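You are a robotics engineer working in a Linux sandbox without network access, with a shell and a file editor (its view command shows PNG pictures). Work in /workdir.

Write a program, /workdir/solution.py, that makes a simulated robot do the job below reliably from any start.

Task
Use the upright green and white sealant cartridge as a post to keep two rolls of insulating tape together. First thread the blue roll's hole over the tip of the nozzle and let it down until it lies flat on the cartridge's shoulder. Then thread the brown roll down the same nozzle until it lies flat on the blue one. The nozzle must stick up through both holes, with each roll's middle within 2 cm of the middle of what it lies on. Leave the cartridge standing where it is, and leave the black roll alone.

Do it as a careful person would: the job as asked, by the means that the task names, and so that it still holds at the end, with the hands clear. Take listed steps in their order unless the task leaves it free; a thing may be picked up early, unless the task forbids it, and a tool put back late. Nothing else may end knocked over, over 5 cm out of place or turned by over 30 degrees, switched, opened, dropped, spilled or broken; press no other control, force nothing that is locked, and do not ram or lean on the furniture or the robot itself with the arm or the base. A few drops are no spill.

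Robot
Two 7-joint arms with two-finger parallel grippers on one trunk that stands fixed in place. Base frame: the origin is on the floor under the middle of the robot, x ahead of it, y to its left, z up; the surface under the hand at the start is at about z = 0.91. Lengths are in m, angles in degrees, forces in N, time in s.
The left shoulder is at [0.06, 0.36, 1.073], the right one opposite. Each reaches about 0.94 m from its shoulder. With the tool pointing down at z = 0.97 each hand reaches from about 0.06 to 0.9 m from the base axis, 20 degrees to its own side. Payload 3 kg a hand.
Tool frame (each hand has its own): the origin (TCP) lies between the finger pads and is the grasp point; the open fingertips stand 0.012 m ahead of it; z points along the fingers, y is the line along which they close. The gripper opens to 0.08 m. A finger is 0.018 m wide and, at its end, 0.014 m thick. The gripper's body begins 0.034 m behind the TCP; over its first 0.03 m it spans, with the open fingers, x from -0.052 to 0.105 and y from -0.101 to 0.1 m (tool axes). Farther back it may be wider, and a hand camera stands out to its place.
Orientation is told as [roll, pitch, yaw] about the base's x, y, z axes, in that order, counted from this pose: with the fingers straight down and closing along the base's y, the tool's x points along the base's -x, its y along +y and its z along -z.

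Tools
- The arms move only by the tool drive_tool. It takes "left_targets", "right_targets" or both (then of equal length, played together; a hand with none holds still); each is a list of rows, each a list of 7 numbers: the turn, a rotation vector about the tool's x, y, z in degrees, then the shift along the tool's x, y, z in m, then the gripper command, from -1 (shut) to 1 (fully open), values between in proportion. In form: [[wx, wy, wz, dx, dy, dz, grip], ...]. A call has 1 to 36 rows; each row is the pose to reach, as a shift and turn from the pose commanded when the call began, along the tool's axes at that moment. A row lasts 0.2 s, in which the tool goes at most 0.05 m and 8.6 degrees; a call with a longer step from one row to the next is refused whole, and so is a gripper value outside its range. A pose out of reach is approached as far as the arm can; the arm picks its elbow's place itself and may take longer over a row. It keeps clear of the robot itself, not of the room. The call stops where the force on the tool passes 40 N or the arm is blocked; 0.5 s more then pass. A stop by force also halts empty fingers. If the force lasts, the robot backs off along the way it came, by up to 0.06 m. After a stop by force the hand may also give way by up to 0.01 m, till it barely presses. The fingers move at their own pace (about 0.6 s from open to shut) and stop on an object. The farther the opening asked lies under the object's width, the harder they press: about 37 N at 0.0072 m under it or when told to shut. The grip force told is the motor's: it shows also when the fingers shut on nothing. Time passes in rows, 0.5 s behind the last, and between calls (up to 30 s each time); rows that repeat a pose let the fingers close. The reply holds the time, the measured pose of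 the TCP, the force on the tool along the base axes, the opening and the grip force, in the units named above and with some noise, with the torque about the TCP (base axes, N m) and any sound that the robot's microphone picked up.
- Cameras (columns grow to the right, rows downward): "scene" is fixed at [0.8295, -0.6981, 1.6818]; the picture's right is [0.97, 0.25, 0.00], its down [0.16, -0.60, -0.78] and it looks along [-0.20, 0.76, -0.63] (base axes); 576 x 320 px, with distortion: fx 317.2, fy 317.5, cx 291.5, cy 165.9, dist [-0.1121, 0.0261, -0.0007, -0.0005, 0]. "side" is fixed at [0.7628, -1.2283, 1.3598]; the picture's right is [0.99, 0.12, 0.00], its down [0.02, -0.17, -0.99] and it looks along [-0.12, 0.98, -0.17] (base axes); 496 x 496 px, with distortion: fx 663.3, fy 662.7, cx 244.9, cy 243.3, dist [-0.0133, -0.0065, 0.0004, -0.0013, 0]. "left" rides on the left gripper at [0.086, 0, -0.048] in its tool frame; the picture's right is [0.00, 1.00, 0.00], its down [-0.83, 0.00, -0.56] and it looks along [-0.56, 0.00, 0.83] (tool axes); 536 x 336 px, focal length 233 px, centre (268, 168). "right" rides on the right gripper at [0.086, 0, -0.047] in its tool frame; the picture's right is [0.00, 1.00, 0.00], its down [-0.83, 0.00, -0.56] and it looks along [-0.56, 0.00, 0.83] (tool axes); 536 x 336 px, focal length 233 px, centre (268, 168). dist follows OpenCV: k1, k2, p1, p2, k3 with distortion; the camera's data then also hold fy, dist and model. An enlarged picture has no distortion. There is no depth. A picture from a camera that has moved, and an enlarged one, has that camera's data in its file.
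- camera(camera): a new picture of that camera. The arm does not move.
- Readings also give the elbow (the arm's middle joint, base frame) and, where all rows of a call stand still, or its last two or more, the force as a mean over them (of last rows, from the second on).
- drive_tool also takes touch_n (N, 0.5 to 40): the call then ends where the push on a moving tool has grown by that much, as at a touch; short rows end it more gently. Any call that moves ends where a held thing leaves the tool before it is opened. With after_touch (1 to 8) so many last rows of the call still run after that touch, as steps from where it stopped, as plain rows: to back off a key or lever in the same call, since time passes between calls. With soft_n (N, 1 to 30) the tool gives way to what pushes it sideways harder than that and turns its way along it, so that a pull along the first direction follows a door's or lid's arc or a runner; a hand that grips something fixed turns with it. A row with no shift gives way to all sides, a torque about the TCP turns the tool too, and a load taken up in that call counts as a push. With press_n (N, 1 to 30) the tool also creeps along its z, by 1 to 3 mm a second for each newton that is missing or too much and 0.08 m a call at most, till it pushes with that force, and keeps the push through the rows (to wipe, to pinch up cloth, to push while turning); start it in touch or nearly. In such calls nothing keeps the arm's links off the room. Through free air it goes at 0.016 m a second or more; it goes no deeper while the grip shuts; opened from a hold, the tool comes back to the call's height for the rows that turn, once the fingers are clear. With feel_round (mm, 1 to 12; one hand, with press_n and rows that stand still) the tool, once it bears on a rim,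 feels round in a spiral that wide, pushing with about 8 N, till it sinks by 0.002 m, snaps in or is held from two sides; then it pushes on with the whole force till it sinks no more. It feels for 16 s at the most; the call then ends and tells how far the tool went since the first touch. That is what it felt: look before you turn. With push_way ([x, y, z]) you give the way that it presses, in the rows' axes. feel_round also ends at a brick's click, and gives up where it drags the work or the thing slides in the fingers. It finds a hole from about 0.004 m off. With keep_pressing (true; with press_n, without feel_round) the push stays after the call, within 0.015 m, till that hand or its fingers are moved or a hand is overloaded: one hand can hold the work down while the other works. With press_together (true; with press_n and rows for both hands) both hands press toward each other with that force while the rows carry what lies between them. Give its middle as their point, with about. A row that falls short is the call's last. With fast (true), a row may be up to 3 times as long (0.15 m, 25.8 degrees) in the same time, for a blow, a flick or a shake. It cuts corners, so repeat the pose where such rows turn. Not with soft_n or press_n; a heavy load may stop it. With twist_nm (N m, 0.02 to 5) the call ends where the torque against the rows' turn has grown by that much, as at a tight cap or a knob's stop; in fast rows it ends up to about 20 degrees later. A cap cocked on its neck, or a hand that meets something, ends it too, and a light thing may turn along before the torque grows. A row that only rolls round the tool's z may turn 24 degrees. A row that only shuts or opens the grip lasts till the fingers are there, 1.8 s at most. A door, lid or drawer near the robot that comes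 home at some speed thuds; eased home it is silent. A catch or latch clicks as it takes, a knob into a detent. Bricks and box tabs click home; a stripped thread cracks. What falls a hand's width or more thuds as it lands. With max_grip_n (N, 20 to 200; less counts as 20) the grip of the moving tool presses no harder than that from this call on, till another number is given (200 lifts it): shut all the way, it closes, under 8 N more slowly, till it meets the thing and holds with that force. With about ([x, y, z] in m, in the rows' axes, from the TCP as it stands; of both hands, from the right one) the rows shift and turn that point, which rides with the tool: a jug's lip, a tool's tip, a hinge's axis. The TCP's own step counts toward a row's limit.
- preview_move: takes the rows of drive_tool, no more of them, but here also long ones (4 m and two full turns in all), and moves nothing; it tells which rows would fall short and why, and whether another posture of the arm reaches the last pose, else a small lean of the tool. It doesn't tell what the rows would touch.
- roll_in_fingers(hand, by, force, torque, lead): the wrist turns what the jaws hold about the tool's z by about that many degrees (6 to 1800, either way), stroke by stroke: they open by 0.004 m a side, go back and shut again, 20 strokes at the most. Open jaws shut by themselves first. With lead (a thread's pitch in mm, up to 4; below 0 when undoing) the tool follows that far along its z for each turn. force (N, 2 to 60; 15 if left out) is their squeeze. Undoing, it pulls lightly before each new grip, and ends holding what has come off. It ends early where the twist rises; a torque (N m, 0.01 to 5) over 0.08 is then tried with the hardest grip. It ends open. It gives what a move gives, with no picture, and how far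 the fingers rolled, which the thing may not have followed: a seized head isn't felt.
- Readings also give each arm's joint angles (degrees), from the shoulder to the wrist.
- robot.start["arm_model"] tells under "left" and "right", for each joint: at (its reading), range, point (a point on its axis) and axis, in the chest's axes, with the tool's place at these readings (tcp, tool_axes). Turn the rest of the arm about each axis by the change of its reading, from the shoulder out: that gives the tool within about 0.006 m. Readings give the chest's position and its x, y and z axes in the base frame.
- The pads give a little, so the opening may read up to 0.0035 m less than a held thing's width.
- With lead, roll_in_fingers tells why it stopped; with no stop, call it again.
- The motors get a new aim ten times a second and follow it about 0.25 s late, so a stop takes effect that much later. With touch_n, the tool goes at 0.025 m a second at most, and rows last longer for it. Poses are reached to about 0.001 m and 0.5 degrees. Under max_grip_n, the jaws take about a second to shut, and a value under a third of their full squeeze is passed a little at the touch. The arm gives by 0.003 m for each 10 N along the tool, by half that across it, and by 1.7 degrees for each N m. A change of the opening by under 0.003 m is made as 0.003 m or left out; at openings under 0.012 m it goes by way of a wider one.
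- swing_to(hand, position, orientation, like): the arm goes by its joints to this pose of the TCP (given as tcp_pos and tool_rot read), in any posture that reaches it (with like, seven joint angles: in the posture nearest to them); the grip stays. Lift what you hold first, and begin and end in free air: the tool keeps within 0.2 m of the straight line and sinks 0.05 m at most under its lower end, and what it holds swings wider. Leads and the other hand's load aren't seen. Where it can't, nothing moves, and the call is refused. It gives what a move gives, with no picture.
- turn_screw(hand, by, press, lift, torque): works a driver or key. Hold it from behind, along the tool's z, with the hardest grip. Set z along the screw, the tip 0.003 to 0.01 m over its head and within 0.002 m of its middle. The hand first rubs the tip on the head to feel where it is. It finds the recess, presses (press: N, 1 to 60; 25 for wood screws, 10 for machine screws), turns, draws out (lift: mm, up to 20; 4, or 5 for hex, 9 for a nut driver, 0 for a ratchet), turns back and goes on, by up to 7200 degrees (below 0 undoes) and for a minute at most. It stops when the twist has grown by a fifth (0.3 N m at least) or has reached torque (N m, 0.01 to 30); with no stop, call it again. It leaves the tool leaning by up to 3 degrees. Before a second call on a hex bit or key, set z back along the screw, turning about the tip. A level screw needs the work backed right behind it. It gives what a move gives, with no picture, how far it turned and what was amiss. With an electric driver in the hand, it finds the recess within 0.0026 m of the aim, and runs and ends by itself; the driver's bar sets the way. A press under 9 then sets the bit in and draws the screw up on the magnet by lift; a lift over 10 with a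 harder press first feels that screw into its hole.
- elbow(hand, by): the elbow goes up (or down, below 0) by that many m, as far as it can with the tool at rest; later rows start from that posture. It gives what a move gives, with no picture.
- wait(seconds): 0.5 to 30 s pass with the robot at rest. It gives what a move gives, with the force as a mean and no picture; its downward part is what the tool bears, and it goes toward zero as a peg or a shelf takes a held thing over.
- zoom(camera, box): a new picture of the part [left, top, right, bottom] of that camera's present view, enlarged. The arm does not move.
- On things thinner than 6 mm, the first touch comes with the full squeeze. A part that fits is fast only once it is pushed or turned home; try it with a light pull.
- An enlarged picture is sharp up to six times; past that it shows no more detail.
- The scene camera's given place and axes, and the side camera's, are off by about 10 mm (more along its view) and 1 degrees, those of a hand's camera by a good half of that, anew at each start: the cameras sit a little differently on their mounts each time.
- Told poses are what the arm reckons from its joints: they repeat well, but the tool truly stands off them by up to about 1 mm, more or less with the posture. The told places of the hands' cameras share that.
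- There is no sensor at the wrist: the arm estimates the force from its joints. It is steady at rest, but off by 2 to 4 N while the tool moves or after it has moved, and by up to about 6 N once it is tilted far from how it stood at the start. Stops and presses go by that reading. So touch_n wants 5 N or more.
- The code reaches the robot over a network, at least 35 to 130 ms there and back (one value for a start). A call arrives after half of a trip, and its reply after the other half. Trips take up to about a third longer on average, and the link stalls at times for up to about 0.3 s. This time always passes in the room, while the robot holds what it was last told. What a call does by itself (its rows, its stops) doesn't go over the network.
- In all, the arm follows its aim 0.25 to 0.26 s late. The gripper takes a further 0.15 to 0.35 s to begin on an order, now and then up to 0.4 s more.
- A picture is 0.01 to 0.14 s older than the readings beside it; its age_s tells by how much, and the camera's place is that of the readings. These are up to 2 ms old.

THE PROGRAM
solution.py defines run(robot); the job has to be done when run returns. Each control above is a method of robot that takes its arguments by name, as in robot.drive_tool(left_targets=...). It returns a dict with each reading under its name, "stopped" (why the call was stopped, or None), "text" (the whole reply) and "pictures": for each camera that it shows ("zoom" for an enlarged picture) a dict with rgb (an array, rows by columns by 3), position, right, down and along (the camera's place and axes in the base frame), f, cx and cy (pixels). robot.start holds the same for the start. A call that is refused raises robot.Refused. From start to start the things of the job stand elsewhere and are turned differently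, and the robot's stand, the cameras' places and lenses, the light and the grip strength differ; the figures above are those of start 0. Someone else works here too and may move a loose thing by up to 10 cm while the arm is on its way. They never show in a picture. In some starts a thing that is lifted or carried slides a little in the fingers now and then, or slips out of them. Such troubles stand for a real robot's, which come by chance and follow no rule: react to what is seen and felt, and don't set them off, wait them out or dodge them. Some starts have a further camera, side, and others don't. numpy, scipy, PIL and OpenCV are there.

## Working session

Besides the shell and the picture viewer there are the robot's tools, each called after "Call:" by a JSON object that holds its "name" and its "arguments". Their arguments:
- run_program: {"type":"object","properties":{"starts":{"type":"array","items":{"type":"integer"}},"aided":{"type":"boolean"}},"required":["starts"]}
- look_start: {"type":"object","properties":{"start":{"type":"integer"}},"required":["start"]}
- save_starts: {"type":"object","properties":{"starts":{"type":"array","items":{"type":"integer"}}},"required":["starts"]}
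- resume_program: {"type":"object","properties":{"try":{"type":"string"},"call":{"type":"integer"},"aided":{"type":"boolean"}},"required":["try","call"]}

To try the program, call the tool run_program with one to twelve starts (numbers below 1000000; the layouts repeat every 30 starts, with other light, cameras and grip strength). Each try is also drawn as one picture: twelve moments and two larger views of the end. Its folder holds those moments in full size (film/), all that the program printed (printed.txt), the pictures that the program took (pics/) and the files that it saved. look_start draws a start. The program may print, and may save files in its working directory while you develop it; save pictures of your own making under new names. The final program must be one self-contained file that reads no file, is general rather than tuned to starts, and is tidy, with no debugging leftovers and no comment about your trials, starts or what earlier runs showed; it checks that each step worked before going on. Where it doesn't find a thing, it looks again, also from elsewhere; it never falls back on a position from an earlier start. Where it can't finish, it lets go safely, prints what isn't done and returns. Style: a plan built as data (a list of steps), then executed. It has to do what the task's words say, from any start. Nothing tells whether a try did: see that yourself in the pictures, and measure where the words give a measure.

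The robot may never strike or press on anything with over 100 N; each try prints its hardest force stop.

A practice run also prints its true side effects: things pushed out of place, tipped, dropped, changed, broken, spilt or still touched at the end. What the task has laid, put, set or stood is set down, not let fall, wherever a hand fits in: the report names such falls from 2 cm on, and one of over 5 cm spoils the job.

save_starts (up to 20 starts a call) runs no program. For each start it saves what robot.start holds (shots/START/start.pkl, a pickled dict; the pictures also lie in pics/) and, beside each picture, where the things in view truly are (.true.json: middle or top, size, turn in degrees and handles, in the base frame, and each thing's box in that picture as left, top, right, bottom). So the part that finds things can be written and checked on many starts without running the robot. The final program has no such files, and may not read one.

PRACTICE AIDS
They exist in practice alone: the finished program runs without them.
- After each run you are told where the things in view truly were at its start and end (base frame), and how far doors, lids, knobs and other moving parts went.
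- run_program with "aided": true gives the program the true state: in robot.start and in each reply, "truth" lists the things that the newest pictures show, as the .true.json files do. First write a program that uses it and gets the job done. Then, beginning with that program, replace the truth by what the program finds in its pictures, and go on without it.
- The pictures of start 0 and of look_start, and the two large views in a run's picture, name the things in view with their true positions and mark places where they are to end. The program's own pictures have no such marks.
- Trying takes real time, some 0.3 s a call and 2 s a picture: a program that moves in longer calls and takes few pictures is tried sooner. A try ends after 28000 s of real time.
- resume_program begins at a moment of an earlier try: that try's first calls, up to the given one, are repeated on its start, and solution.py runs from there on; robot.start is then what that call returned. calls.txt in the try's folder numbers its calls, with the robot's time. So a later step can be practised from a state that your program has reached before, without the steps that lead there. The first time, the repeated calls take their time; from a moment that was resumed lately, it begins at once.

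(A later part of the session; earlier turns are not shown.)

```bash
cd /workdir && cat src/p4_rig.py src/p5_job.py
```

```text
# ------------------------------------------------------------------------------------- working the robot

TOLD_AXES = np.diag([-1.0, 1.0, -1.0])
CAMERA_ON_HAND = np.array([0.086, 0, -0.047])
SQUEEZE, HELD_WIDTH = 0.056, 0.0665
TOUCH_N = 10


class Setback(Exception):
    """A step did not work."""


class Rig:
    """The robot's controls in terms of poses (position, axes), postures (radians) and openings."""

    def __init__(self, robot):
        self.robot, self.readings = robot, dict(robot.start)
        self.arms = {hand: Arm(hand) for hand in HANDS}
        self.openings = dict.fromkeys(HANDS, WIDEST)
        self.mounts = defaultdict(list)

    def call(self, control, **arguments):
        reply = getattr(self.robot, control)(**arguments)
        self.readings.update(reply)
        return reply

    def pose(self, hand):
        turn = Rotation.from_euler("xyz", self.readings[hand + "_tool_rot"], degrees=True)
        return np.array(self.readings[hand + "_tcp_pos"]), turn.as_matrix() @ TOLD_AXES

    def joints(self, hand):
        return np.radians(self.readings[hand + "_joint angles"])

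    def width(self, hand):
        return self.readings[hand + "_width"]

    def holds_roll(self, hand):
        return abs(self.width(hand) - HELD_WIDTH) < 0.004

    def view(self, camera):
        """A new picture. A hand's camera is calibrated on its first few that show the open fingers."""
        picture, mounts = self.call("camera", camera=camera)["pictures"][camera], self.mounts[camera]
        tool = (*self.pose(camera), self.width(camera)) if camera in HANDS else None
        if tool:
            picture["position"] = tool[0] + tool[1] @ CAMERA_ON_HAND
        if tool and self.openings[camera] == WIDEST and len(mounts) < 5:
            mount, share = fit_mount(picture, tool, mounts[-1] if len(mounts) > 1 else None)
            if share > 0.6:
                mounts.append(mount)
        return View(picture, tool, np.median(mounts, 0) if mounts else np.zeros(6))

    def drive(self, hand, moves, **options):
        rows = [[*map(float, move), 2 * self.openings[hand] / WIDEST - 1] for move in moves]
        return self.call("drive_tool", **{hand + "_targets": rows}, **options)

    def miss(self, hand, pose):
        return np.linalg.norm(self.pose(hand)[0] - pose[0])

    def glide(self, hand, pose, pace=0.025, **options):
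        """Moves the tool straight to a pose, easing in and out, and tells whether it got there unstopped."""
        position, axes = self.pose(hand)
        turn, shift = Rotation.from_matrix(axes.T @ pose[1]).as_rotvec(degrees=True), (pose[0] - position) @ axes
        count = min(int(max(np.linalg.norm(shift) / pace, np.linalg.norm(turn) / 5.5, 1)) + 1, 36)
        time = np.arange(1, count + 1) / count
        reply = self.drive(hand, np.outer(time ** 2 * (3 - 2 * time), [*turn, *shift]), **options)
        return not reply["stopped"] and self.miss(hand, pose) < 0.004

    def feel(self, hand, pose, margin=0.004):
        """Feels its way to within a margin of a pose. The force is only estimated, so a touch has to repeat."""
        miss, loaded = np.inf, self.holds_roll(hand)
        while True:
            self.glide(hand, pose, pace=0.004, touch_n=TOUCH_N)
            before, miss = miss, self.miss(hand, pose)
            if miss < margin or miss > before - 0.003 or loaded != self.holds_roll(hand):
                return miss < margin

    def grip(self, hand, opening):
        self.openings[hand] = opening
        self.drive(hand, np.zeros((2, 6)))

    def swing(self, hand, posture):
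        """Moves the joints straight to a posture, or part of the way where the robot refuses the whole."""
        for share in (1, 0.5, 0.25):
            target = self.joints(hand) + share * (posture - self.joints(hand))
            position, axes = (part[0] for part in self.arms[hand].tool(target))
            orientation = Rotation.from_matrix(axes @ TOLD_AXES).as_euler("xyz", degrees=True)
            try:
                reply = self.call("swing_to", hand=hand, position=position.tolist(),
                                  orientation=orientation.tolist(), like=np.degrees(target).tolist())
            except self.robot.Refused:
                continue
            if reply["stopped"]:
                raise Setback(f"the {hand} arm was stopped on its way")
            return share == 1
        raise Setback(f"the {hand} arm found no way")


# ----------------------------------------------------------------------------------------------- the job

LONGEST_SWING = np.radians([40, 35, 40, 35, 45, 40, 120])
LOOKOUTS = [(0.42, -0.2), (0.15, -0.2), (0.3, -0.38), (0.5, -0.45), (0.1, -0.45)]
FOLDS = [(-50, -35), (-70, -35), (-90, -35), (-70, -10), (-95, -10)]
GLANCES = [(0, 12), (20, -12), (-40, 0), (20, -12), (0, 12)]
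Tolerance = namedtuple("Tolerance", "offset tilt")
NEAT, PASSABLE = Tolerance(0.008, 5), Tolerance(0.016, 12)
MOST_SEATINGS = 3


def other(hand):
    return HANDS[1 - HANDS.index(hand)]


class Job:
    """The steps of the job, and what they know: the scene, the working hand, its transfer and what it holds."""

    def __init__(self, robot):
        self.rig, self.scene = Rig(robot), Scene()
        self.hand, self.transfer, self.held = HANDS[0], None, None
        self.engaged = self.seen_closely = False
        self.way_back, self.shunned, self.glances = [], [], list(GLANCES)
        self.seatings, self.done, self.random = Counter(), set(), np.random.default_rng(0)

    # ---- looking

    def observe_cartridge(self, view):
        """Corrects the cartridge's place by a picture, and tells whether that showed it.

        Once it has been seen from close by, a far or high view counts only if it shows it somewhere else.
        """
        scene = self.scene
        here, around = (search_cartridge([view], scene.cartridge[:2], (reach, reach), 0.004) for reach in (0.016, 0.13))
        moved = around.share > max(0.4, 2 * here.share)
        xy, share = fit_cartridge(view, around.values if moved else scene.cartridge)
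        close = view.eye[2] < SHOULDER_Z and apart(view.eye, xy) < 0.16
        if share >= LEAST_SHARE and (moved or close or view.tool and not self.seen_closely):
            scene.move_cartridge(xy)
            self.seen_closely = close
        return share >= LEAST_SHARE or here.share > 0.25

    def observe_roll(self, view, colour):
        """Corrects a loose roll's pose by a picture, and tells whether that showed it."""
        scene = self.scene
        fits = [follow_roll(view, scene.rolls[colour], colour, scene)] if colour in scene.rolls else []
        if not fits or fits[0].share < 0.8:
            fits.append(search_roll(view, colour, scene))
        roll, share = max(fits, key=by_share)
        if share >= LEAST_SHARE:
            scene.rolls[colour] = roll
        return share >= LEAST_SHARE

    def observe(self, view, colour=None):
        """Corrects the scene by a picture of a hand's camera; tells which of the cartridge and this roll it showed."""
        scene = self.scene
        view.screening_rolls = list(scene.threaded.values())
        view.cartridge = scene.cartridge
        if self.held:
            view.screening_rolls.append(self.transfer.hold.roll(*view.tool[:2]))
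        seen = {colour} if colour and self.observe_roll(view, colour) else set()
        view.screening_rolls += [scene.rolls[name] for name in seen if scene.rolls[name].on_post()]
        view.cartridge = None
        seen |= {"cartridge"} if self.observe_cartridge(view) else set()
        view.cartridge = scene.cartridge
        pose, share = fit_corner(view, scene.corner)
        if share >= LEAST_SHARE:
            scene.corner = Corner(*pose)
        if not self.held:
            scene.rolls.update({name: fit.values for name, fit in find_lying_rolls(view, scene.corner).items()
                                if name != colour and name not in scene.threaded})
        return seen

    def look(self, colour=None):
        return self.observe(self.rig.view(self.hand), colour)

    def look_from_above(self, point, colour=None):
        """Looks at a point with the hand that gets there best."""
        for hand in (self.hand, other(self.hand)):
            posture = plan_lookout(self.space(hand, alone=True), point, self.rig.joints(hand))
            if posture is not None:
                self.bring(hand, posture)
                return self.look(colour)
        return set()

    def look_at_load(self):
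        """Measures how the roll sits in the fingers now, and gives the picture."""
        view = self.rig.view(self.hand)
        self.check_load()
        hold, share = fit_hold(view, self.transfer.hold, self.held)
        if share >= 0.4:
            self.transfer = self.transfer._replace(hold=hold)
        elif self.transfer.threads():
            raise Setback(f"the {self.held} roll does not sit properly in the fingers")
        return view

    def check_load(self):
        if self.held and not self.rig.holds_roll(self.hand):
            colour, self.held = self.held, None
            raise Setback(f"the {colour} roll slipped out of the fingers")

    # ---- moving

    def space(self, hand, handled=None, alone=False, reserve=True):
        other_arm = None if alone else self.rig.arms[other(hand)].balls(self.rig.joints(other(hand)))
        return Space(self.rig.arms[hand], self.scene, other_arm, handled, reserve)

    def travel(self, hand, goal):
        """Swings an empty hand to a posture along a clear route, in short parts."""
        rig, route = self.rig, None
        for _ in range(40):
            route = route or self.space(hand).route(rig.joints(hand), goal, self.random)
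            if not route:
                break
            rest = route[0] - rig.joints(hand)
            parts = int(np.abs(rest / LONGEST_SWING).max()) + 1
            posture = rig.joints(hand) + rest / parts
            whole = rig.swing(hand, posture)
            if whole and parts == 1:
                route.pop(0)
                if not route:
                    return
            if whole and np.abs(rig.joints(hand) - posture).max() > 0.15:
                route = None
        self.shunned.append(goal)
        raise Setback(f"no clear route for the {hand} arm")

    def bring(self, hand, posture):
        """Takes a hand to a posture as the working one. The other arm folds away unless it is behind the panel."""
        rig, idle = self.rig, other(hand)
        self.hand, joints = hand, rig.joints(idle)
        u, v, _ = self.scene.corner.local(rig.pose(idle)[0])
        folds = np.radians([[turn, back, 0, 110, 0, 100, np.degrees(joints[6])] for turn, back in FOLDS])
        gaps = self.space(idle)._replace(other_arm=rig.arms[hand].balls(posture)).clearance(folds)
        folded = folds[(np.minimum(gaps, 0.08) - 0.005 * np.linalg.norm(folds - joints, axis=1)).argmax()]
        if (u < 0 or v < 0) and np.abs(folded - joints).max() > 0.2:
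            self.travel(idle, folded)
        self.travel(hand, posture)

    def steer(self, colour, stop, wall_gap=0.0):
        """Fits the rest of the transfer to the newest looks, and gives the tool's pose at this stop."""
        transfer, seat = self.transfer, self.scene.seat(wall_gap)
        if transfer.threads():
            if apart(seat, transfer.middles[1]) > 0.03:
                raise Setback("the cartridge stands elsewhere now")
            transfer = transfer._replace(middles=(transfer.middles[0], seat))
        transfer = transfer.adjusted(self.space(self.hand, colour, reserve=False), self.rig.joints(self.hand), stop)
        if transfer is None:
            self.shunned.append(self.transfer.entry)
            raise Setback("the way on is not clear")
        self.transfer = transfer
        return transfer.pose(stop)

    def advance(self, move, pose, **manner):
        """Glides or feels its way on, and keeps the way back."""
        self.engaged = True
        self.way_back.append(self.rig.pose(self.hand))
        arrived = move(self.rig, self.hand, pose, **manner)
        self.check_load()
        if not arrived:
            self.shunned.append(self.transfer.entry)
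            raise Setback(f"the {self.hand} hand met something on its way")

    def let_go(self, colour):
        """Opens the hand as far as there is room, and draws it back into free air."""
        rig, hand = self.rig, self.hand
        if self.held and rig.holds_roll(hand):
            self.scene.rolls[colour] = self.transfer.hold.roll(*rig.pose(hand))
        self.held = None
        if self.engaged:
            space = self.space(hand, colour)
            rig.grip(hand, WIDEST if space.clearance(rig.joints(hand)) > 0 else NARROW + 0.003)
            position, axes = rig.pose(hand)
            rig.glide(hand, (position + 0.022 * UP - 0.01 * ahead_of(axes), axes), pace=0.01)
            wished = (0.12, 0.055) if position[2] > SHOULDER_Z else (0.08, 0.175)
            self.engaged = not rig.glide(hand, space.escape(rig.joints(hand), wished))
        if rig.openings[hand] != WIDEST:
            rig.grip(hand, WIDEST)

    def recover(self, colour):
        """After a setback: takes a held roll back to where it lay, and gets the hand clear."""
        if self.held:
            for pose in self.way_back[:0:-1]:
                if self.rig.holds_roll(self.hand):
                    self.rig.glide(self.hand, pose, pace=0.015)
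            if self.rig.holds_roll(self.hand):
                self.rig.feel(self.hand, self.transfer.pose(GRASP))
        self.let_go(colour)

    def accept(self, colour, tolerance):
        """Counts a roll as threaded if it lies flat and centred on what is beneath it."""
        scene, roll = self.scene, self.scene.rolls[colour]
        beneath = [scene.cartridge, *(middle for middle, _ in scene.threaded.values())][-1]
        if (apart(roll.middle, beneath) > tolerance.offset or roll.tilt() > tolerance.tilt
                or abs(roll.middle[2] - scene.seat()[2]) > ROLL_H / 2):
            raise Setback(f"the {colour} roll does not lie flat and centred on its seat")
        scene.threaded[colour] = scene.rolls.pop(colour)
        self.done.add(colour)

    # ---- the steps of the plan

    def survey(self, subject):
        """Finds the cartridge, the furniture and the rolls, and aligns the fixed camera with the hands' ones."""
        rig, scene = self.rig, self.scene
        fixed, *views = (rig.view(camera) for camera in ("scene", *HANDS))
        xy, score = search_cartridge([fixed, *views])
        scene.cartridge, scene.corner = np.append(xy, COUNTER_Z), search_corner([fixed, *views], xy)
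        views.sort(key=lambda view: -apart(view.eye, xy))
        corners = [fit_corner(view, scene.corner, first=True) for view in views]
        scene.corner = Corner(*max(corners, key=by_share).values)
        scene.rolls = {}
        seen = set().union(*(self.observe(view) for view in views))
        if score < 0.5 or not seen or max(corners, key=by_share).share < 0.3:
            self.glance()
            raise Setback("the cartridge and the counter are not to be made out")
        guess, score = search_cartridge([fixed], scene.cartridge[:2], (0.06, 0.06), 0.004)
        if score > 0.4:
            shift = np.append(scene.cartridge[:2] - fit_cartridge(fixed, guess).values, 0)
            rig.mounts["scene"].append(np.append(shift @ fixed.axes, np.zeros(3)))
        self.done.add(subject)

    def glance(self):
        """Turns both hands where they are, for another view."""
        yaw, pitch = np.radians(self.glances.pop(0) if self.glances else (0, 0))
        for hand in HANDS:
            position, axes = self.rig.pose(hand)
            self.rig.glide(hand, (position, turned(yaw * UP) @ axes @ turned([0, pitch, 0])), touch_n=TOUCH_N)

    def find(self, colour):
        """Looks for the roll unless its place is known: from here, with the fixed camera, then from above."""
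        scene = self.scene
        if colour in scene.rolls or colour in self.look(colour) or self.observe_roll(self.rig.view("scene"), colour):
            return
        for point in [scene.corner.place(u, v) for u, v in LOOKOUTS] + [scene.seat() - 0.12 * UP]:
            if colour in self.look_from_above(point, colour):
                return
        raise Setback(f"the {colour} roll is not to be seen")

    def choose(self, colour):
        """Chooses hand, hold and way. Where there is none, it first looks closer, then plans without reserve."""
        for reserve, point in ((True, None), (True, self.scene.rolls[colour].middle),
                               (False, self.scene.seat() - 0.12 * UP)):
            if point is not None:
                self.look_from_above(point, colour)
            planners = [Planner(self.space(hand, colour, True, reserve), self.rig.joints(hand), self.shunned, hold)
                        for hand in HANDS for hold in map(Hold.deepest, THREADING_TILTS + OTHER_TILTS)]
            self.transfer = plan_pass(planners, self.scene, colour)
            if self.transfer:
                return
        if not self.scene.rolls[colour].on_post():
            del self.scene.rolls[colour]
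            raise Setback(f"neither hand can take the {colour} roll to the nozzle")
        self.accept(colour, PASSABLE)

    def approach(self, colour):
        """Brings the open fingers round the roll, with a new look at every stop."""
        self.bring(self.transfer.hand, self.transfer.entry)
        for stop in (HOVER, NEAR, GRASP):
            seen = self.look(colour)
            if stop == GRASP and "cartridge" not in seen:
                self.observe_cartridge(self.rig.view("scene"))
            if stop != HOVER and colour not in seen:
                del self.scene.rolls[colour]
                raise Setback(f"the {colour} roll is not where it was")
            roll = self.scene.rolls[colour]
            if (np.linalg.norm(roll.middle - self.transfer.middles[0]) > (0.006 if stop == GRASP else 0.035)
                    or abs(roll.up @ self.transfer.frames[0][:, 2]) < np.cos(np.radians(15))):
                raise Setback(f"the {colour} roll lies differently now")
            self.transfer = self.transfer.starting_at(roll)
            if stop != GRASP:
                self.advance(Rig.glide, self.steer(colour, stop))
        self.advance(Rig.feel, self.steer(colour, GRASP), margin=0.003)

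    def grasp(self, colour):
        self.rig.grip(self.hand, SQUEEZE)
        del self.scene.rolls[colour]
        if not self.rig.holds_roll(self.hand):
            raise Setback(f"the fingers did not close on the {colour} roll")
        self.held, self.way_back = colour, []

    def carry(self, colour):
        """Carries the roll low over the counter, to its new place or to the foot of the cartridge."""
        self.advance(Rig.glide, self.transfer.pose(LIFT), pace=0.012)
        self.look_at_load()
        self.advance(Rig.glide, self.steer(colour, FOOT))

    def thread(self, colour):
        """Raises the roll beside the cartridge, and brings its hole over the nozzle's tip."""
        if len(self.transfer.stops) <= OVER_TIP:
            return
        if "cartridge" not in self.observe(self.look_at_load()) and not self.observe_cartridge(self.rig.view("scene")):
            raise Setback("the cartridge is not to be seen")
        self.advance(Rig.glide, self.steer(colour, TOP, wall_gap=0.003))
        self.advance(Rig.glide, self.transfer.pose(OVER_TIP))
        view = self.look_at_load()
        view.screening_rolls = [self.transfer.hold.roll(*view.tool[:2])]
        xy, share = fit_nozzle(view, self.scene.cartridge)
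        if share > 0.7:
            self.scene.move_cartridge(xy)
            self.seen_closely = True
        position, axes = self.steer(colour, LAID, wall_gap=0.002)
        self.advance(Rig.feel, (position + RESEAT_LIFT * UP, axes))

    def set_down(self, colour):
        """Lets the roll down the last bit, till it rests, and lets go."""
        self.look_at_load()
        self.advance(Rig.feel, self.steer(colour, LAID), margin=0.007)
        self.let_go(colour)

    def inspect(self, colour):
        """Looks at a roll that was laid on the nozzle. One that lies askew gets seated anew."""
        if not self.transfer.threads():
            return
        if colour not in self.look(colour):
            del self.scene.rolls[colour]
            raise Setback(f"the {colour} roll is not where it was laid")
        self.seatings[colour] += 1
        self.accept(colour, NEAT if self.seatings[colour] < MOST_SEATINGS else PASSABLE)


# ---------------------------------------------------------------------------------------------- the plan

Stage = namedtuple("Stage", "goal subject steps most_passes")
ROLL_STEPS = [Job.find, Job.choose, Job.approach, Job.grasp, Job.carry, Job.thread, Job.set_down, Job.inspect]
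PLAN = [Stage("find the cartridge", "cartridge", [Job.survey], 6),
        Stage("thread the blue roll onto the nozzle", "blue", ROLL_STEPS, 16),
        Stage("thread the brown roll onto the blue one", "brown", ROLL_STEPS, 16)]


def run_pass(job, stage):
    """Takes a stage's steps in turn. After a setback the hand is empty and clear, ready for another pass."""
    try:
        for step in stage.steps:
            if stage.subject not in job.done:
                step(job, stage.subject)
    except (Setback, job.rig.robot.Refused) as setback:
        print(f"Setback: {setback}")
        job.recover(stage.subject)


def run(robot):
    job = Job(robot)
    for index, stage in enumerate(PLAN):
        for _ in range(stage.most_passes):
            if stage.subject not in job.done:
                run_pass(job, stage)
        if stage.subject not in job.done:
            print("Not done:", "; ".join(later.goal for later in PLAN[index:]))
            return
    print("Done: both rolls lie on the cartridge, with the nozzle through their holes.")
```

```bash
cd /workdir && cat src/debug.py dbg.sh build.py show.py b2.sh; ls runs | tail -20
```

```text
# ======== debug wrapper
import pickle,time,builtins
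np.set_printoptions(precision=1,suppress=True,linewidth=220)
LOG=[]; TR={}
_F=open('debug.txt','w')
def dbg(*a): builtins.print(*a,file=_F,flush=True)
def _truth(job):
    T=job.rig.readings.get('truth') or []
    for t in T:
        if 'cartridge' in t['name']: TR['cart']=np.array(t['centre'])
    return [(np.array(t['centre']),t['tilt']) for t in T if 'roll of ins' in t['name']]
def _vs(job,roll):
    T=_truth(job)
    t=min(T,key=lambda t:np.linalg.norm(t[0]-roll.middle),default=None)
    if t is None or np.linalg.norm(t[0]-roll.middle)>.08: return '@%s %.0f'%(roll.middle*1000,roll.tilt())
    return '%s %.0f/%s'%((roll.middle-t[0])*1000,roll.tilt(),t[1])
_call=Rig.call
def call(self,control,**a):
    before={h:self.joints(h) for h in HANDS}
    try: r=_call(self,control,**a)
    except self.robot.Refused as e:
        dbg('   REFUSED',control,np.degrees(before.get(a.get('hand'),0)),np.array(a.get('like',0)),e); raise
    if r.get('stopped'): dbg('   STOP',TR.get('step'),r['clock'],control,r['stopped'][:130],np.array(r[self.job.hand+'_contact_force']),'\n      q',np.degrees(self.joints(self.job.hand)))
    if control=='swing_to':
        d=np.degrees(self.joints(a['hand']))-a['like']
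        if np.abs(d).max()>6: dbg('   drift',np.array(a['like']),d)
    if control=='drive_tool':
        h=[k for k in HANDS if k+'_targets' in a][0]; p,R=self.arms[h].tool(self.joints(h))
        P,_=self.arms[h].follow(before[h],p,R,10); d=np.degrees(self.joints(h)-P[0,-1])
        if np.abs(d).max()>4: dbg('   dls dev',TR.get('step'),np.degrees(P[0,-1]),d)
    return r
Rig.call=call
_view=Rig.view
def view(self,camera):
    v=_view(self,camera); J=self.job; m=self.mounts[camera]
    LOG.append(dict(camera=camera,picture=self.readings['pictures'][camera],tool=v.tool,mount=np.median(m,0) if m else np.zeros(6),truth=self.readings.get('truth'),clock=self.readings['clock'],
        held=J.held,hold=J.transfer and tuple(J.transfer.hold),step=TR.get('step'),subject=TR.get('subject'),threaded={k:tuple(r) for k,r in J.scene.threaded.items()},corner=J.scene.corner and J.scene.corner.pose,cartridge=J.scene.cartridge,rolls={k:tuple(r) for k,r in J.scene.rolls.items()},joints={h:self.joints(h) for h in HANDS}))
    _truth(J); dbg(' pic%d'%(len(LOG)-1),camera,TR.get('step'),'t=%.1f'%self.readings['clock'])
    return v
Rig.view=view
_init=Job.__init__
def init(self,robot): _init(self,robot); self.rig.job=TR['job']=self
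Job.__init__=init
def _spy(name,show):
    f=globals()[name]
    def g(*a,**k):
        r=f(*a,**k); show(r,*a); return r
    globals()[name]=g
_c=lambda xy:((xy-TR['cart'][:2]) if 'cart' in TR else xy)*1000
_spy('fit_cartridge',lambda r,*a:r.share and dbg('     cart %.2f'%r.share,_c(r.values)))
_spy('fit_nozzle',lambda r,*a:dbg('     nozzle %.2f'%r.share,_c(r.values)))
_spy('fit_corner',lambda r,*a:r.share and dbg('     corner %.2f'%r.share,r.values*[1000,1000,57.3],'gaps',(np.array([COUNTER_DEPTH,0])-Corner(*r.values).local(TR['job'].scene.cartridge)[:2])*1000))
_spy('fit_mount',lambda r,*a:dbg('     mount %.2f'%r.share,r.values[[0,1,2,5]]*1000))
_spy('fit_hold',lambda r,v,*a:dbg('     HOLD %.2f'%r.share,aim(r.values.tilt)@r.values.middle*1000,'%.1f'%r.values.tilt,'err',_vs(TR['job'],r.values.roll(*v.tool[:2]))))
_spy('search_roll',lambda r,v,c,s:dbg('     search',c,'%.2f'%r.share,_vs(TR['job'],r.values)))
_spy('find_lying_rolls',lambda r,*a:r and dbg('     lying',*['%s %.2f %s'%(c,f.share,_vs(TR['job'],f.values)) for c,f in r.items()]))
_hd=lambda f:np.degrees(np.arctan2(f[1,0],f[0,0]))
_spy('plan_pass',lambda b,*a:dbg('PLAN',b and '%s%d cost %.1f %.0f>%.0f %s n=%d foot %s lean %d entry %s'%(b.hand[0],b.hold.tilt,b.cost,_hd(b.frames[0]),_hd(b.frames[1]),'post' if b.threads() else 'RELAY %s'%(b.middles[1]*100),len(b.stops),b.stops[FOOT][:2]*100,b.stops[-2][2],np.degrees(b.entry))))
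_or=Job.observe_roll
def observe_roll(self,view,colour):
    r=_or(self,view,colour); dbg('     roll',colour,_vs(self,self.scene.rolls[colour]) if r else 'unseen'); return r
Job.observe_roll=observe_roll
_acc=Job.accept
def accept(self,colour,tol):
    s=self.scene; r=s.rolls[colour]; dbg('ACCEPT?',colour,(r.middle-[*s.cartridge[:2],s.seat()[2]])*1000,'tilt %.1f'%r.tilt()); _acc(self,colour,tol)
Job.accept=accept
def _wrap(f):
    def g(job,c):
        TR['step']=f.__name__; TR['subject']=c; t=time.process_time(); f(job,c)
        if time.process_time()-t>4: dbg('   cpu',f.__name__,'%.1f'%(time.process_time()-t))
    g.__name__=f.__name__; return g
PLAN=[s._replace(steps=[_wrap(f) for f in s.steps]) for s in PLAN]
_run=run
def run(robot):
    try: _run(robot)
    finally: pickle.dump(LOG,open('log.pkl','wb'))
def print(*a):
    dbg('>>',TR.get('step'),*a); builtins.print(*a)
_grip=Rig.grip
def grip(self,hand,c):
    F=np.array(self.readings[hand+'_contact_force']); z=self.pose(hand)[0][2]; gap=self.job.space(hand,TR['subject']).clearance(self.joints(hand))
    _grip(self,hand,c); r=self.readings; dbg('  grip %.3f'%c,'t=%.1f'%r['clock'],'w %.1f'%(self.width(hand)*1000),'F',r[hand+'_gripper_force'],'z %.1f'%(z*1000),F,np.array(r[hand+'_contact_force']),'gap %.1f'%(gap*1000))
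Rig.grip=grip
#!/bin/sh
# dbg.sh RUN START : compact debug view
grep -v "mount\|corner\|lying\|cpu\| pic" runs/$1_start$2/debug.txt | sed 's/stopped in row \([0-9]*\) ([a-z]* hand): the force on the tool changed.*\(\[[^]]*\]\)$/row \1 touch \2/' | cut -c1-200
import sys,glob
parts=sorted(glob.glob('/workdir/src/p[0-9]*.py'))
s=''.join(open(p).read() for p in parts).rstrip()+'\n'
open('/workdir/core.py','w').write(s)
for extra in sys.argv[1:]:
    if extra!='final': s+='\n\n'+open('/workdir/src/'+extra+'.py').read()
if sys.argv[1:]: open('/workdir/solution.py','w').write(s)
import pickle,sys,numpy as np,cv2,glob
run=sys.argv[1]; L=pickle.load(open(glob.glob(f'/workdir/runs/{run}*/log.pkl')[-1],'rb'))
ims=[]
for k in map(int,sys.argv[2:]):
    im=cv2.resize(L[k]['picture']['rgb'],(536,336))[...,::-1].copy(); cv2.putText(im,f"{k} {L[k]['step']}",(4,16),0,.5,(0,255,255),1); ims.append(im)
n=3 if len(ims)>4 else 2
while len(ims)%n: ims.append(ims[0]*0)
cv2.imwrite('/workdir/v/show.png',np.vstack([np.hstack(ims[i:i+n]) for i in range(0,len(ims),n)]))
cat src/p[0-3]*.py > core2.py
021_start26
022_start18
022_start20
022_start22
022_start27
022_start28
022_start29
022_start36
022_start49
022_start66
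022_start79
023_start66
024_start126
024_start18
024_start20
024_start28
024_start36
024_start58
024_start66
024_start96
```

```bash
cd /workdir && python3 build.py debug
```

```text
(no output)
```

Call:
{"name": "run_program", "arguments": {"starts": [200,201,202,203,204,205,206,207,208,209,210,211], "aided": false}}

```text
start 200: the program ran to its end; ended at 88 s after 59 calls; force stops 0; side effects: none; picture: runs/025_start200/film.png
truly, at the start (base frame, m): roll of insulating tape middle [0.432, 0.0, 0.919], turned 163.0 degrees; caulk cartridge middle [0.863, -0.073, 1.051], turned -94.0 degrees; roll of insulating tape middle [0.503, -0.125, 0.919], turned -131.0 degrees
truly, at the end (base frame, m): roll of insulating tape middle [0.864, -0.072, 1.136], turned -165.0 degrees; caulk cartridge middle [0.863, -0.073, 1.051], turned -94.0 degrees; roll of insulating tape middle [0.863, -0.073, 1.155], turned -83.0 degrees; roll of insulating tape middle [0.769, -0.08, 0.919], turned -90.0 degrees
Done: both rolls lie on the cartridge, with the nozzle through their holes.

start 201: the program ran to its end; ended at 78 s after 57 calls; force stops 0; side effects: none; picture: runs/025_start201/film.png
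truly, at the start (base frame, m): roll of insulating tape middle [0.648, 0.096, 0.919], turned 156.0 degrees; caulk cartridge middle [0.874, 0.02, 1.051], turned -32.0 degrees; roll of insulating tape middle [0.603, -0.167, 0.919], turned 178.0 degrees
truly, at the end (base frame, m): roll of insulating tape middle [0.874, 0.021, 1.136], turned 151.0 degrees; caulk cartridge middle [0.874, 0.02, 1.051], turned -32.0 degrees; roll of insulating tape middle [0.873, 0.02, 1.155], turned -95.0 degrees; roll of insulating tape middle [0.81, -0.08, 0.919], turned -90.0 degrees
Done: both rolls lie on the cartridge, with the nozzle through their holes.

start 202: the program ran to its end; ended at 123 s after 90 calls; force stops 0; side effects: none; picture: runs/025_start202/film.png
truly, at the start (base frame, m): roll of insulating tape middle [0.724, 0.271, 0.919], turned 118.0 degrees; caulk cartridge middle [0.82, 0.383, 1.051], turned 171.0 degrees; roll of insulating tape middle [0.628, 0.038, 0.919], turned -39.0 degrees
truly, at the end (base frame, m): roll of insulating tape middle [0.821, 0.381, 1.136], turned 122.0 degrees; caulk cartridge middle [0.82, 0.383, 1.051], turned 171.0 degrees; roll of insulating tape middle [0.819, 0.38, 1.155], turned 36.0 degrees; roll of insulating tape middle [0.873, 0.12, 0.919], turned -90.0 degrees
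Setback: the blue roll does not lie flat and centred on its seat
Done: both rolls lie on the cartridge, with the nozzle through their holes.

start 203: the program ran to its end; ended at 95 s after 57 calls; force stops 0; side effects: none; picture: runs/025_start203/film.png
truly, at the start (base frame, m): roll of insulating tape middle [0.837, 0.099, 0.919], turned -53.0 degrees; caulk cartridge middle [0.482, -0.021, 1.051], turned -153.0 degrees; roll of insulating tape middle [0.678, -0.208, 0.919], turned -115.0 degrees
truly, at the end (base frame, m): roll of insulating tape middle [0.482, -0.021, 1.136], turned 15.0 degrees; caulk cartridge middle [0.482, -0.021, 1.051], turned -153.0 degrees; roll of insulating tape middle [0.482, -0.02, 1.155], turned 107.0 degrees; roll of insulating tape middle [0.834, -0.13, 0.919], turned -90.0 degrees
Done: both rolls lie on the cartridge, with the nozzle through their holes.

start 204: the program ran to its end; ended at 83 s after 55 calls; force stops 0; side effects: none; picture: runs/025_start204/film.png
truly, at the start (base frame, m): roll of insulating tape middle [0.462, 0.643, 0.919], turned -18.0 degrees; caulk cartridge middle [0.588, 0.523, 1.051], turned 165.0 degrees; roll of insulating tape middle [0.598, 0.663, 0.919], turned -11.0 degrees
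truly, at the end (base frame, m): roll of insulating tape middle [0.587, 0.523, 1.136], turned -67.0 degrees; caulk cartridge middle [0.588, 0.523, 1.051], turned 165.0 degrees; roll of insulating tape middle [0.588, 0.522, 1.155], turned 6.0 degrees; roll of insulating tape middle [0.719, 0.606, 0.919], turned -45.0 degrees
Done: both rolls lie on the cartridge, with the nozzle through their holes.

start 205: the program ran to its end; ended at 100 s after 70 calls; force stops 0; side effects: none; picture: runs/025_start205/film.png
truly, at the start (base frame, m): roll of insulating tape middle [0.718, -0.613, 0.919], turned -68.0 degrees; caulk cartridge middle [0.648, -0.557, 1.051], turned 146.0 degrees; roll of insulating tape middle [0.481, -0.711, 0.919], turned 116.0 degrees
truly, at the end (base frame, m): roll of insulating tape middle [0.648, -0.557, 1.136], turned -72.0 degrees; caulk cartridge middle [0.648, -0.557, 1.051], turned 146.0 degrees; roll of insulating tape middle [0.647, -0.557, 1.155], turned 131.0 degrees; roll of insulating tape middle [0.62, -0.723, 0.919], turned -135.0 degrees
Setback: the brown roll slipped out of the fingers
Done: both rolls lie on the cartridge, with the nozzle through their holes.

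start 206: the program ran to its end; ended at 104 s after 68 calls; force stops 0; side effects: none; picture: runs/025_start206/film.png
truly, at the start (base frame, m): roll of insulating tape middle [0.794, 0.073, 0.919], turned -172.0 degrees; caulk cartridge middle [0.5, -0.186, 1.051], turned 47.0 degrees; roll of insulating tape middle [0.652, -0.142, 0.919], turned -51.0 degrees
truly, at the end (base frame, m): roll of insulating tape middle [0.5, -0.186, 1.136], turned -100.0 degrees; caulk cartridge middle [0.5, -0.186, 1.052], turned 47.0 degrees; roll of insulating tape middle [0.501, -0.186, 1.155], turned -71.0 degrees; roll of insulating tape middle [0.805, -0.13, 0.919], turned -90.0 degrees
Done: both rolls lie on the cartridge, with the nozzle through their holes.

start 207: the program ran to its end; ended at 129 s after 73 calls; force stops 0; side effects: none; picture: runs/025_start207/film.png
truly, at the start (base frame, m): roll of insulating tape middle [0.747, 0.154, 0.919], turned 133.0 degrees; caulk cartridge middle [0.765, 0.006, 1.051], turned -146.0 degrees; roll of insulating tape middle [0.705, -0.131, 0.919], turned 7.0 degrees
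truly, at the end (base frame, m): roll of insulating tape middle [0.766, 0.005, 1.136], turned 123.0 degrees; caulk cartridge middle [0.765, 0.006, 1.051], turned -146.0 degrees; roll of insulating tape middle [0.765, 0.006, 1.155], turned 65.0 degrees
Done: both rolls lie on the cartridge, with the nozzle through their holes.

start 208: the program ran to its end; ended at 111 s after 85 calls; force stops 0; side effects: none; picture: runs/025_start208/film.png
truly, at the start (base frame, m): roll of insulating tape middle [0.777, 0.014, 0.919], turned 62.0 degrees; caulk cartridge middle [0.925, 0.027, 1.051], turned 83.0 degrees; roll of insulating tape middle [0.703, -0.133, 0.919], turned -119.0 degrees
truly, at the end (base frame, m): roll of insulating tape middle [0.926, 0.026, 1.136], turned 47.0 degrees; caulk cartridge middle [0.925, 0.027, 1.051], turned 83.0 degrees; roll of insulating tape middle [0.925, 0.026, 1.155], turned -138.0 degrees; roll of insulating tape middle [0.887, -0.08, 0.919], turned -90.0 degrees
Setback: the way on is not clear
Setback: the brown roll slipped out of the fingers
Setback: the brown roll slipped out of the fingers
Done: both rolls lie on the cartridge, with the nozzle through their holes.

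start 209: the program ran to its end; ended at 131 s after 97 calls; force stops 0; side effects: none; picture: runs/025_start209/film.png
truly, at the start (base frame, m): roll of insulating tape middle [0.792, -0.048, 0.919], turned -117.0 degrees; caulk cartridge middle [0.909, -0.086, 1.051], turned -5.0 degrees; roll of insulating tape middle [0.787, -0.179, 0.919], turned 29.0 degrees
truly, at the end (base frame, m): roll of insulating tape middle [0.909, -0.085, 1.136], turned -107.0 degrees; caulk cartridge middle [0.909, -0.086, 1.051], turned -5.0 degrees; roll of insulating tape middle [0.909, -0.086, 1.155], turned 75.0 degrees; roll of insulating tape middle [1.05, -0.123, 0.919], turned -90.0 degrees
Setback: the brown roll slipped out of the fingers
Setback: the brown roll slipped out of the fingers
Setback: the brown roll slipped out of the fingers
Done: both rolls lie on the cartridge, with the nozzle through their holes.

start 210: the program ran to its end; ended at 79 s after 56 calls; force stops 0; side effects: none; picture: runs/025_start210/film.png
truly, at the start (base frame, m): roll of insulating tape middle [0.491, 0.107, 0.919], turned -79.0 degrees; caulk cartridge middle [0.891, -0.021, 1.051], turned 11.0 degrees; roll of insulating tape middle [0.731, -0.216, 0.919], turned 52.0 degrees
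truly, at the end (base frame, m): roll of insulating tape middle [0.891, -0.021, 1.136], turned -103.0 degrees; caulk cartridge middle [0.891, -0.021, 1.051], turned 11.0 degrees; roll of insulating tape middle [0.89, -0.02, 1.155], turned 124.0 degrees; roll of insulating tape middle [0.833, -0.13, 0.919], turned -90.0 degrees
Done: both rolls lie on the cartridge, with the nozzle through their holes.

start 211: the program ran to its end; ended at 146 s after 86 calls; force stops 0; side effects: none; picture: runs/025_start211/film.png
truly, at the start (base frame, m): roll of insulating tape middle [0.425, 0.175, 0.919], turned 177.0 degrees; caulk cartridge middle [0.629, -0.013, 1.051], turned 16.0 degrees; roll of insulating tape middle [0.615, -0.158, 0.919], turned -172.0 degrees
truly, at the end (base frame, m): roll of insulating tape middle [0.629, -0.013, 1.136], turned 128.0 degrees; caulk cartridge middle [0.629, -0.013, 1.051], turned 16.0 degrees; roll of insulating tape middle [0.628, -0.014, 1.155], turned -134.0 degrees; roll of insulating tape middle [0.735, -0.08, 0.919], turned -90.0 degrees
Done: both rolls lie on the cartridge, with the nozzle through their holes.
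```

View /workdir/runs/025_start209/film.png

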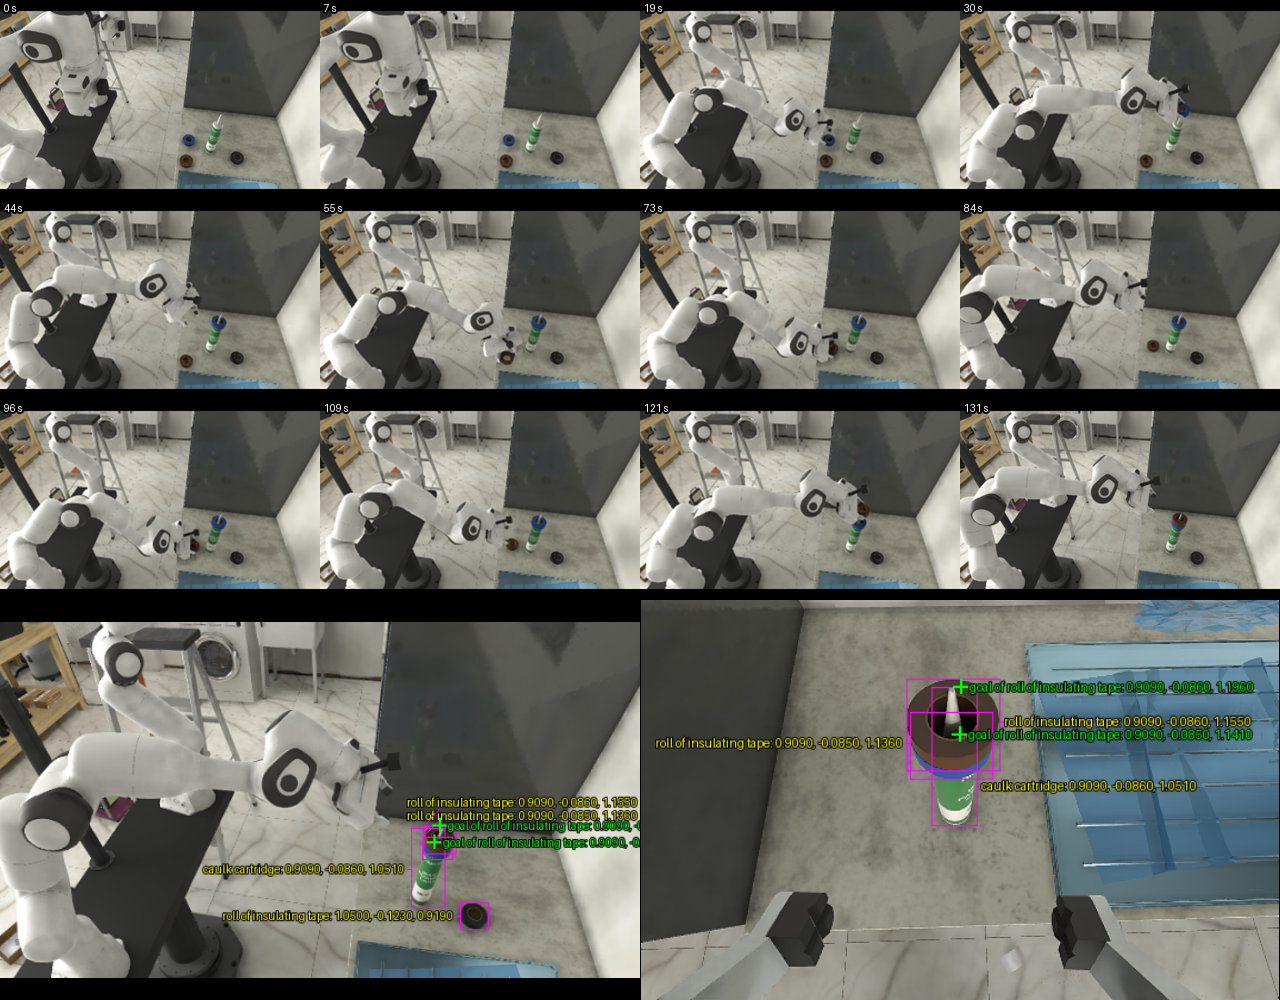

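```bash
cd /workdir; ./dbg.sh 025 202 | head -90; echo; ./dbg.sh 025 208 | head -60; ls runs/025_start209
```

```text
     cart 0.67 [820.1 373.9]
     cart 0.61 [815.2 383. ]
     cart 0.87 [820.4 385.3]
PLAN l52 cost 24.5 80>78 post n=9 foot [  9.  -18.2] lean 9 entry [ 40.6  31.  -14.9  70.2 -41.8  96.2 -71.7]
   drift [ 30.7   1.1  -8.8  91.2  -8.3  86.  -25.4] [-7.6 -0.1  7.6  0.1  0.1 -0.1 -0.2]
     roll blue @[725.  270.9 919.5] 0
     cart 0.76 [818.8 383.3]
     roll blue @[724.4 270.7 919.5] 0
     cart 0.56 [820.  383.7]
     roll blue @[723.9 271.1 919.5] 0
     cart 0.84 [819.2 382.5]
  grip 0.056 t=24.2 w 66.7 F 34.1 z 925.3 [ 1.1 -1.   1.2] [ 1.5 -0.8  1.2] gap 22.7
     HOLD 0.93 [ 2.6 -0.1 -4.9] 51.3 err @[724.2 272.2 956.1] 1
     HOLD 0.93 [ 2.7 -0.1 -5. ] 51.0 err @[794.7 292.9 954. ] 0
     cart 0.60 [819.8 383.1]
     HOLD 0.87 [ 2.6 -0.  -5. ] 49.6 err @[ 819.1  374.9 1214.1] 10
     nozzle 0.90 [820.4 382.8]
     HOLD 0.89 [ 2.6 -0.1 -5.1] 50.3 err @[ 819.4  375.4 1147.7] 1
  grip 0.080 t=37.5 w 79.6 F 0.1 z 1142.3 [2.4 0.6 4.7] [2.7 0.5 2.4] gap 12.7
     roll blue @[ 815.9  373.1 1136.9] 7
     cart 0.60 [819.1 384.3]
ACCEPT? blue [-4.5 -9.7  0.9] tilt 7.3
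>> inspect Setback: the blue roll does not lie flat and centred on its seat
PLAN l52 cost 12.2 73>80 post n=7 foot [0.  1.2] lean 0 entry [ 33.3  33.9 -16.9  61.7 -50.   88.4 -85.5]
     roll blue @[ 815.9  372.4 1137.5] 6
     cart 0.61 [820.3 384.3]
     roll blue @[ 816.2  373.9 1135.3] 9
     cart 0.29 [820.8 383.3]
     roll blue @[ 816.   373.6 1135.8] 10
     cart 0.55 [814.6 384.1]
  grip 0.056 t=50.8 w 67.1 F 33.6 z 1140.4 [1.6 0.2 2.1] [1.8 0.2 2.2] gap 15.0
     HOLD 0.85 [ 2.2  0.1 -5.4] 50.6 err @[ 815.5  373.1 1149. ] 11
     HOLD 0.89 [ 2.1 -0.1 -5.4] 50.7 err @[ 820.1  381.  1147.3] 0
  grip 0.080 t=55.7 w 80.1 F 0.0 z 1142.6 [1.3 0.4 2. ] [1.1 0.3 0.5] gap 11.0
     roll blue @[ 820.8  380.1 1137.3] 1
     cart 0.65 [819.6 384.4]
ACCEPT? blue [ 0.4 -2.7  1.3] tilt 1.4
PLAN l0 cost 6.5 68>52 RELAY [61.6  7.5 92. ] n=7 foot [0.  3.5] lean 0 entry [ 44.5  17.5 -18.   82.6   5.4  80.7 -86.2]
     roll brown @[628.4  38.6 919.5] 0
     roll brown @[627.8  37.9 919.5] 0
     roll brown @[628.   37.6 919.5] 0
     cart 0.85 [816.1 383.3]
  grip 0.056 t=81.5 w 67.5 F 34.1 z 923.3 [-1.5  0.2 -1.3] [-1.5  0.3 -1.3] gap 20.3
     HOLD 0.77 [-0.1  0.1 -3.4] -0.6 err @[627.3  38.1 954.6] 1
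     HOLD 0.75 [ 0.3  0.  -2.9] -1.0 err @[616.8  75.6 955.3] 0
  grip 0.080 t=87.9 w 79.4 F 0.0 z 923.2 [-1.2  1.3  2.5] [-2.4  1.4  1.2] gap 19.3
PLAN l52 cost 18.3 -15>75 post n=9 foot [  9. -20.] lean 0 entry [  26.   -22.4   -1.   144.8  -55.9   10.3 -118.9]
     roll brown @[616.1  74.4 919.5] 0
     cart 0.59 [819.2 384.2]
     roll brown @[617.2  74.8 919.5] 0
     roll brown @[616.8  74.8 919.5] 0
     cart 0.85 [816.2 383.4]
  grip 0.056 t=104.4 w 66.9 F 33.6 z 925.1 [ 2.6  0.3 -2.2] [ 2.7  0.5 -2.2] gap 20.4
     HOLD 0.81 [ 2.6  0.  -4.9] 51.5 err @[617.5  74.9 956.1] 0
     HOLD 0.89 [ 2.5 -0.1 -4.9] 51.5 err @[796.4 293.6 954.6] 0
     cart 0.59 [819.9 383.4]
     HOLD 0.71 [ 2.6 -0.1 -4.8] 51.0 err @[ 820.2  377.8 1218.1] 1
     nozzle 1.00 [820.1 382.7]
     HOLD 0.88 [ 2.5 -0.  -5. ] 50.8 err @[ 820.7  378.4 1166.5] 0
  grip 0.080 t=119.9 w 79.9 F 0.1 z 1161.4 [1.8 1.5 1.2] [1.7 1.5 1.3] gap 10.6
     roll brown @[ 819.5  380.2 1155.2] 1
     cart 0.58 [820.  384.5]
ACCEPT? brown [-0.6 -2.5  0.2] tilt 1.4
>> inspect Done: both rolls lie on the cartridge, with the nozzle through their holes.

     cart 0.82 [919.3  30.2]
     cart 0.73 [917.9  30.5]
     cart 0.79 [902.5  36.3]
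PLAN l52 cost 22.3 -7>-18 post n=9 foot [  9.  -18.2] lean 9 entry [  75.1   30.1  -55.3   99.4   13.1   13.4 -163.8]
     roll blue @[778.8  14.4 919.5] 0
     cart 0.68 [925.8  27.1]
>> approach Setback: the way on is not clear
PLAN l56 cost 26.9 -2>-18 post n=9 foot [  9.  -18.2] lean 9 entry [  84.5   44.4  -69.8   96.3   36.6   15.6 -171.7]
     roll blue @[778.2  13.  919.5] 0
     cart 0.68 [925.1  26.5]
     roll blue @[777.3  13.6 919.5] 0
     cart 0.70 [925.6  27.1]
     roll blue @[777.2  13.4 919.5] 0
     cart 0.76 [924.4  26.6]
  grip 0.056 t=27.6 w 66.5 F 44.1 z 928.6 [3.8 1.6 2.3] [4.  1.4 2.2] gap 21.6
     HOLD 0.91 [  2.2  -0.  -10. ] 55.1 err @[776.7  12.8 953.6] 1
     HOLD 0.81 [  2.1   0.1 -10. ] 55.1 err @[839.   53.6 955.2] 0
     cart 0.71 [925.2  27.5]
     HOLD 0.81 [  2.3   0.1 -10.1] 55.9 err @[ 922.6   29.1 1211.9] 8
     nozzle 0.78 [925.5  26.7]
     HOLD 0.92 [  2.2   0.1 -10.1] 55.9 err @[ 925.5   26.8 1148.8] 0
  grip 0.080 t=42.5 w 80.0 F 0.0 z 1146.0 [3.8 1.5 0.8] [3.8 1.5 1.2] gap 17.0
     roll blue @[ 926.2   26.2 1135.3] 1
     cart 0.80 [926.9  26. ]
ACCEPT? blue [ 0.7 -0.5 -0.7] tilt 0.7
PLAN l56 cost 29.2 -20>-18 post n=9 foot [  9.  -20.1] lean 17 entry [ 110.8   29.7  -74.7  114.6   24.7    5.4 -171.2]
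   drift [  78.1   26.6  -49.5  102.5   14.     8.9 -171.8] [-2.3 -1.2  2.3  0.4 -6.  -0.7  4.6]
     roll brown @[ 704.4 -134.2  919.5] 0
     cart 0.77 [924.7  26.8]
   dls dev approach [  77.9   42.4  -41.7  104.9   22.1   -9.1 -166.4] [-0.1 -0.2 -0.6  0.4 -4.5 -0.1  4.3]
     roll brown @[ 703.3 -133.5  919.5] 0
     cart 0.65 [922.5  25.3]
     roll brown @[ 703.  -133.2  919.5] 0
  grip 0.056 t=57.9 w 66.1 F 43.7 z 930.1 [3.2 1.9 0.6] [3.2 1.7 0.6] gap 20.6
     HOLD 0.90 [  2.4   0.1 -10.5] 55.4 err @[ 703.  -133.1  953.7] 1
   STOP carry 61.0 drive_tool stopped in row 6 (left hand): the held thing left the tool; the commanded pose is now the measured one [3.2 0.7 1.2] 
      q [  49.8   47.5  -26.1   93.7    4.4  -11.2 -160.7]
>> carry Setback: the brown roll slipped out of the fingers
  grip 0.080 t=62.3 w 80.0 F 0.2 z 965.7 [3.2 0.7 1.2] [3.5 1.  1.4] gap 58.5
     search brown 0.96 @[752.7 -65.6 919.5] 0
     roll brown @[752.7 -65.6 919.5] 0
     cart 0.79 [924.8  26.3]
PLAN l56 cost 28.5 -2>-18 post n=9 foot [  9.  -20.1] lean 17 entry [  87.8   47.9  -70.1   90.9   26.3   20.2 -156.5]
   drift [  87.8   47.9  -70.1   90.9   26.3   20.2 -156.5] [-1.3 -2.3  2.2  0.3 -6.  -0.8  3.8]
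     roll brown @[752.9 -64.6 919.5] 0
     cart 0.74 [926.9  27.6]
     roll brown @[752.  -64.3 919.5] 0
     cart 0.61 [925.7  27.3]
     roll brown @[752.1 -63.8 919.5] 0
     cart 0.74 [923.8  26.8]
  grip 0.056 t=76.6 w 66.5 F 43.7 z 929.5 [4.4 1.9 2.5] [3.5 2.4 1.7] gap 23.4
     HOLD 0.83 [ 2.1  0.2 -9.7] 55.0 err @[751.6 -63.7 955. ] 1
   STOP carry 79.9 drive_tool stopped in row 6 (left hand): the held thing left the tool; the commanded pose is now the measured one [3.3 1.1 2.3] 
      q [  34.5   48.5  -16.1   88.     2.    -9.3 -167.2]
>> carry Setback: the brown roll slipped out of the fingers
  grip 0.080 t=81.3 w 80.0 F 0.0 z 964.6 [3.3 1.1 2.3] [3.3 1.  2.3] gap 21.1
     search brown 0.91 @[832.6  58.7 919.5] 0
     roll brown @[832.6  58.7 919.5] 0
     cart 0.75 [926.8  25.4]
PLAN l56 cost 31.7 -5>-15 post n=9 foot [  9.  -20.1] lean 17 entry [  87.9   31.7  -69.   109.1   30.8    6.8 -177.1]
calls.txt
debug.txt
film
film.png
log.pkl
pics
printed.txt
solution.py
```

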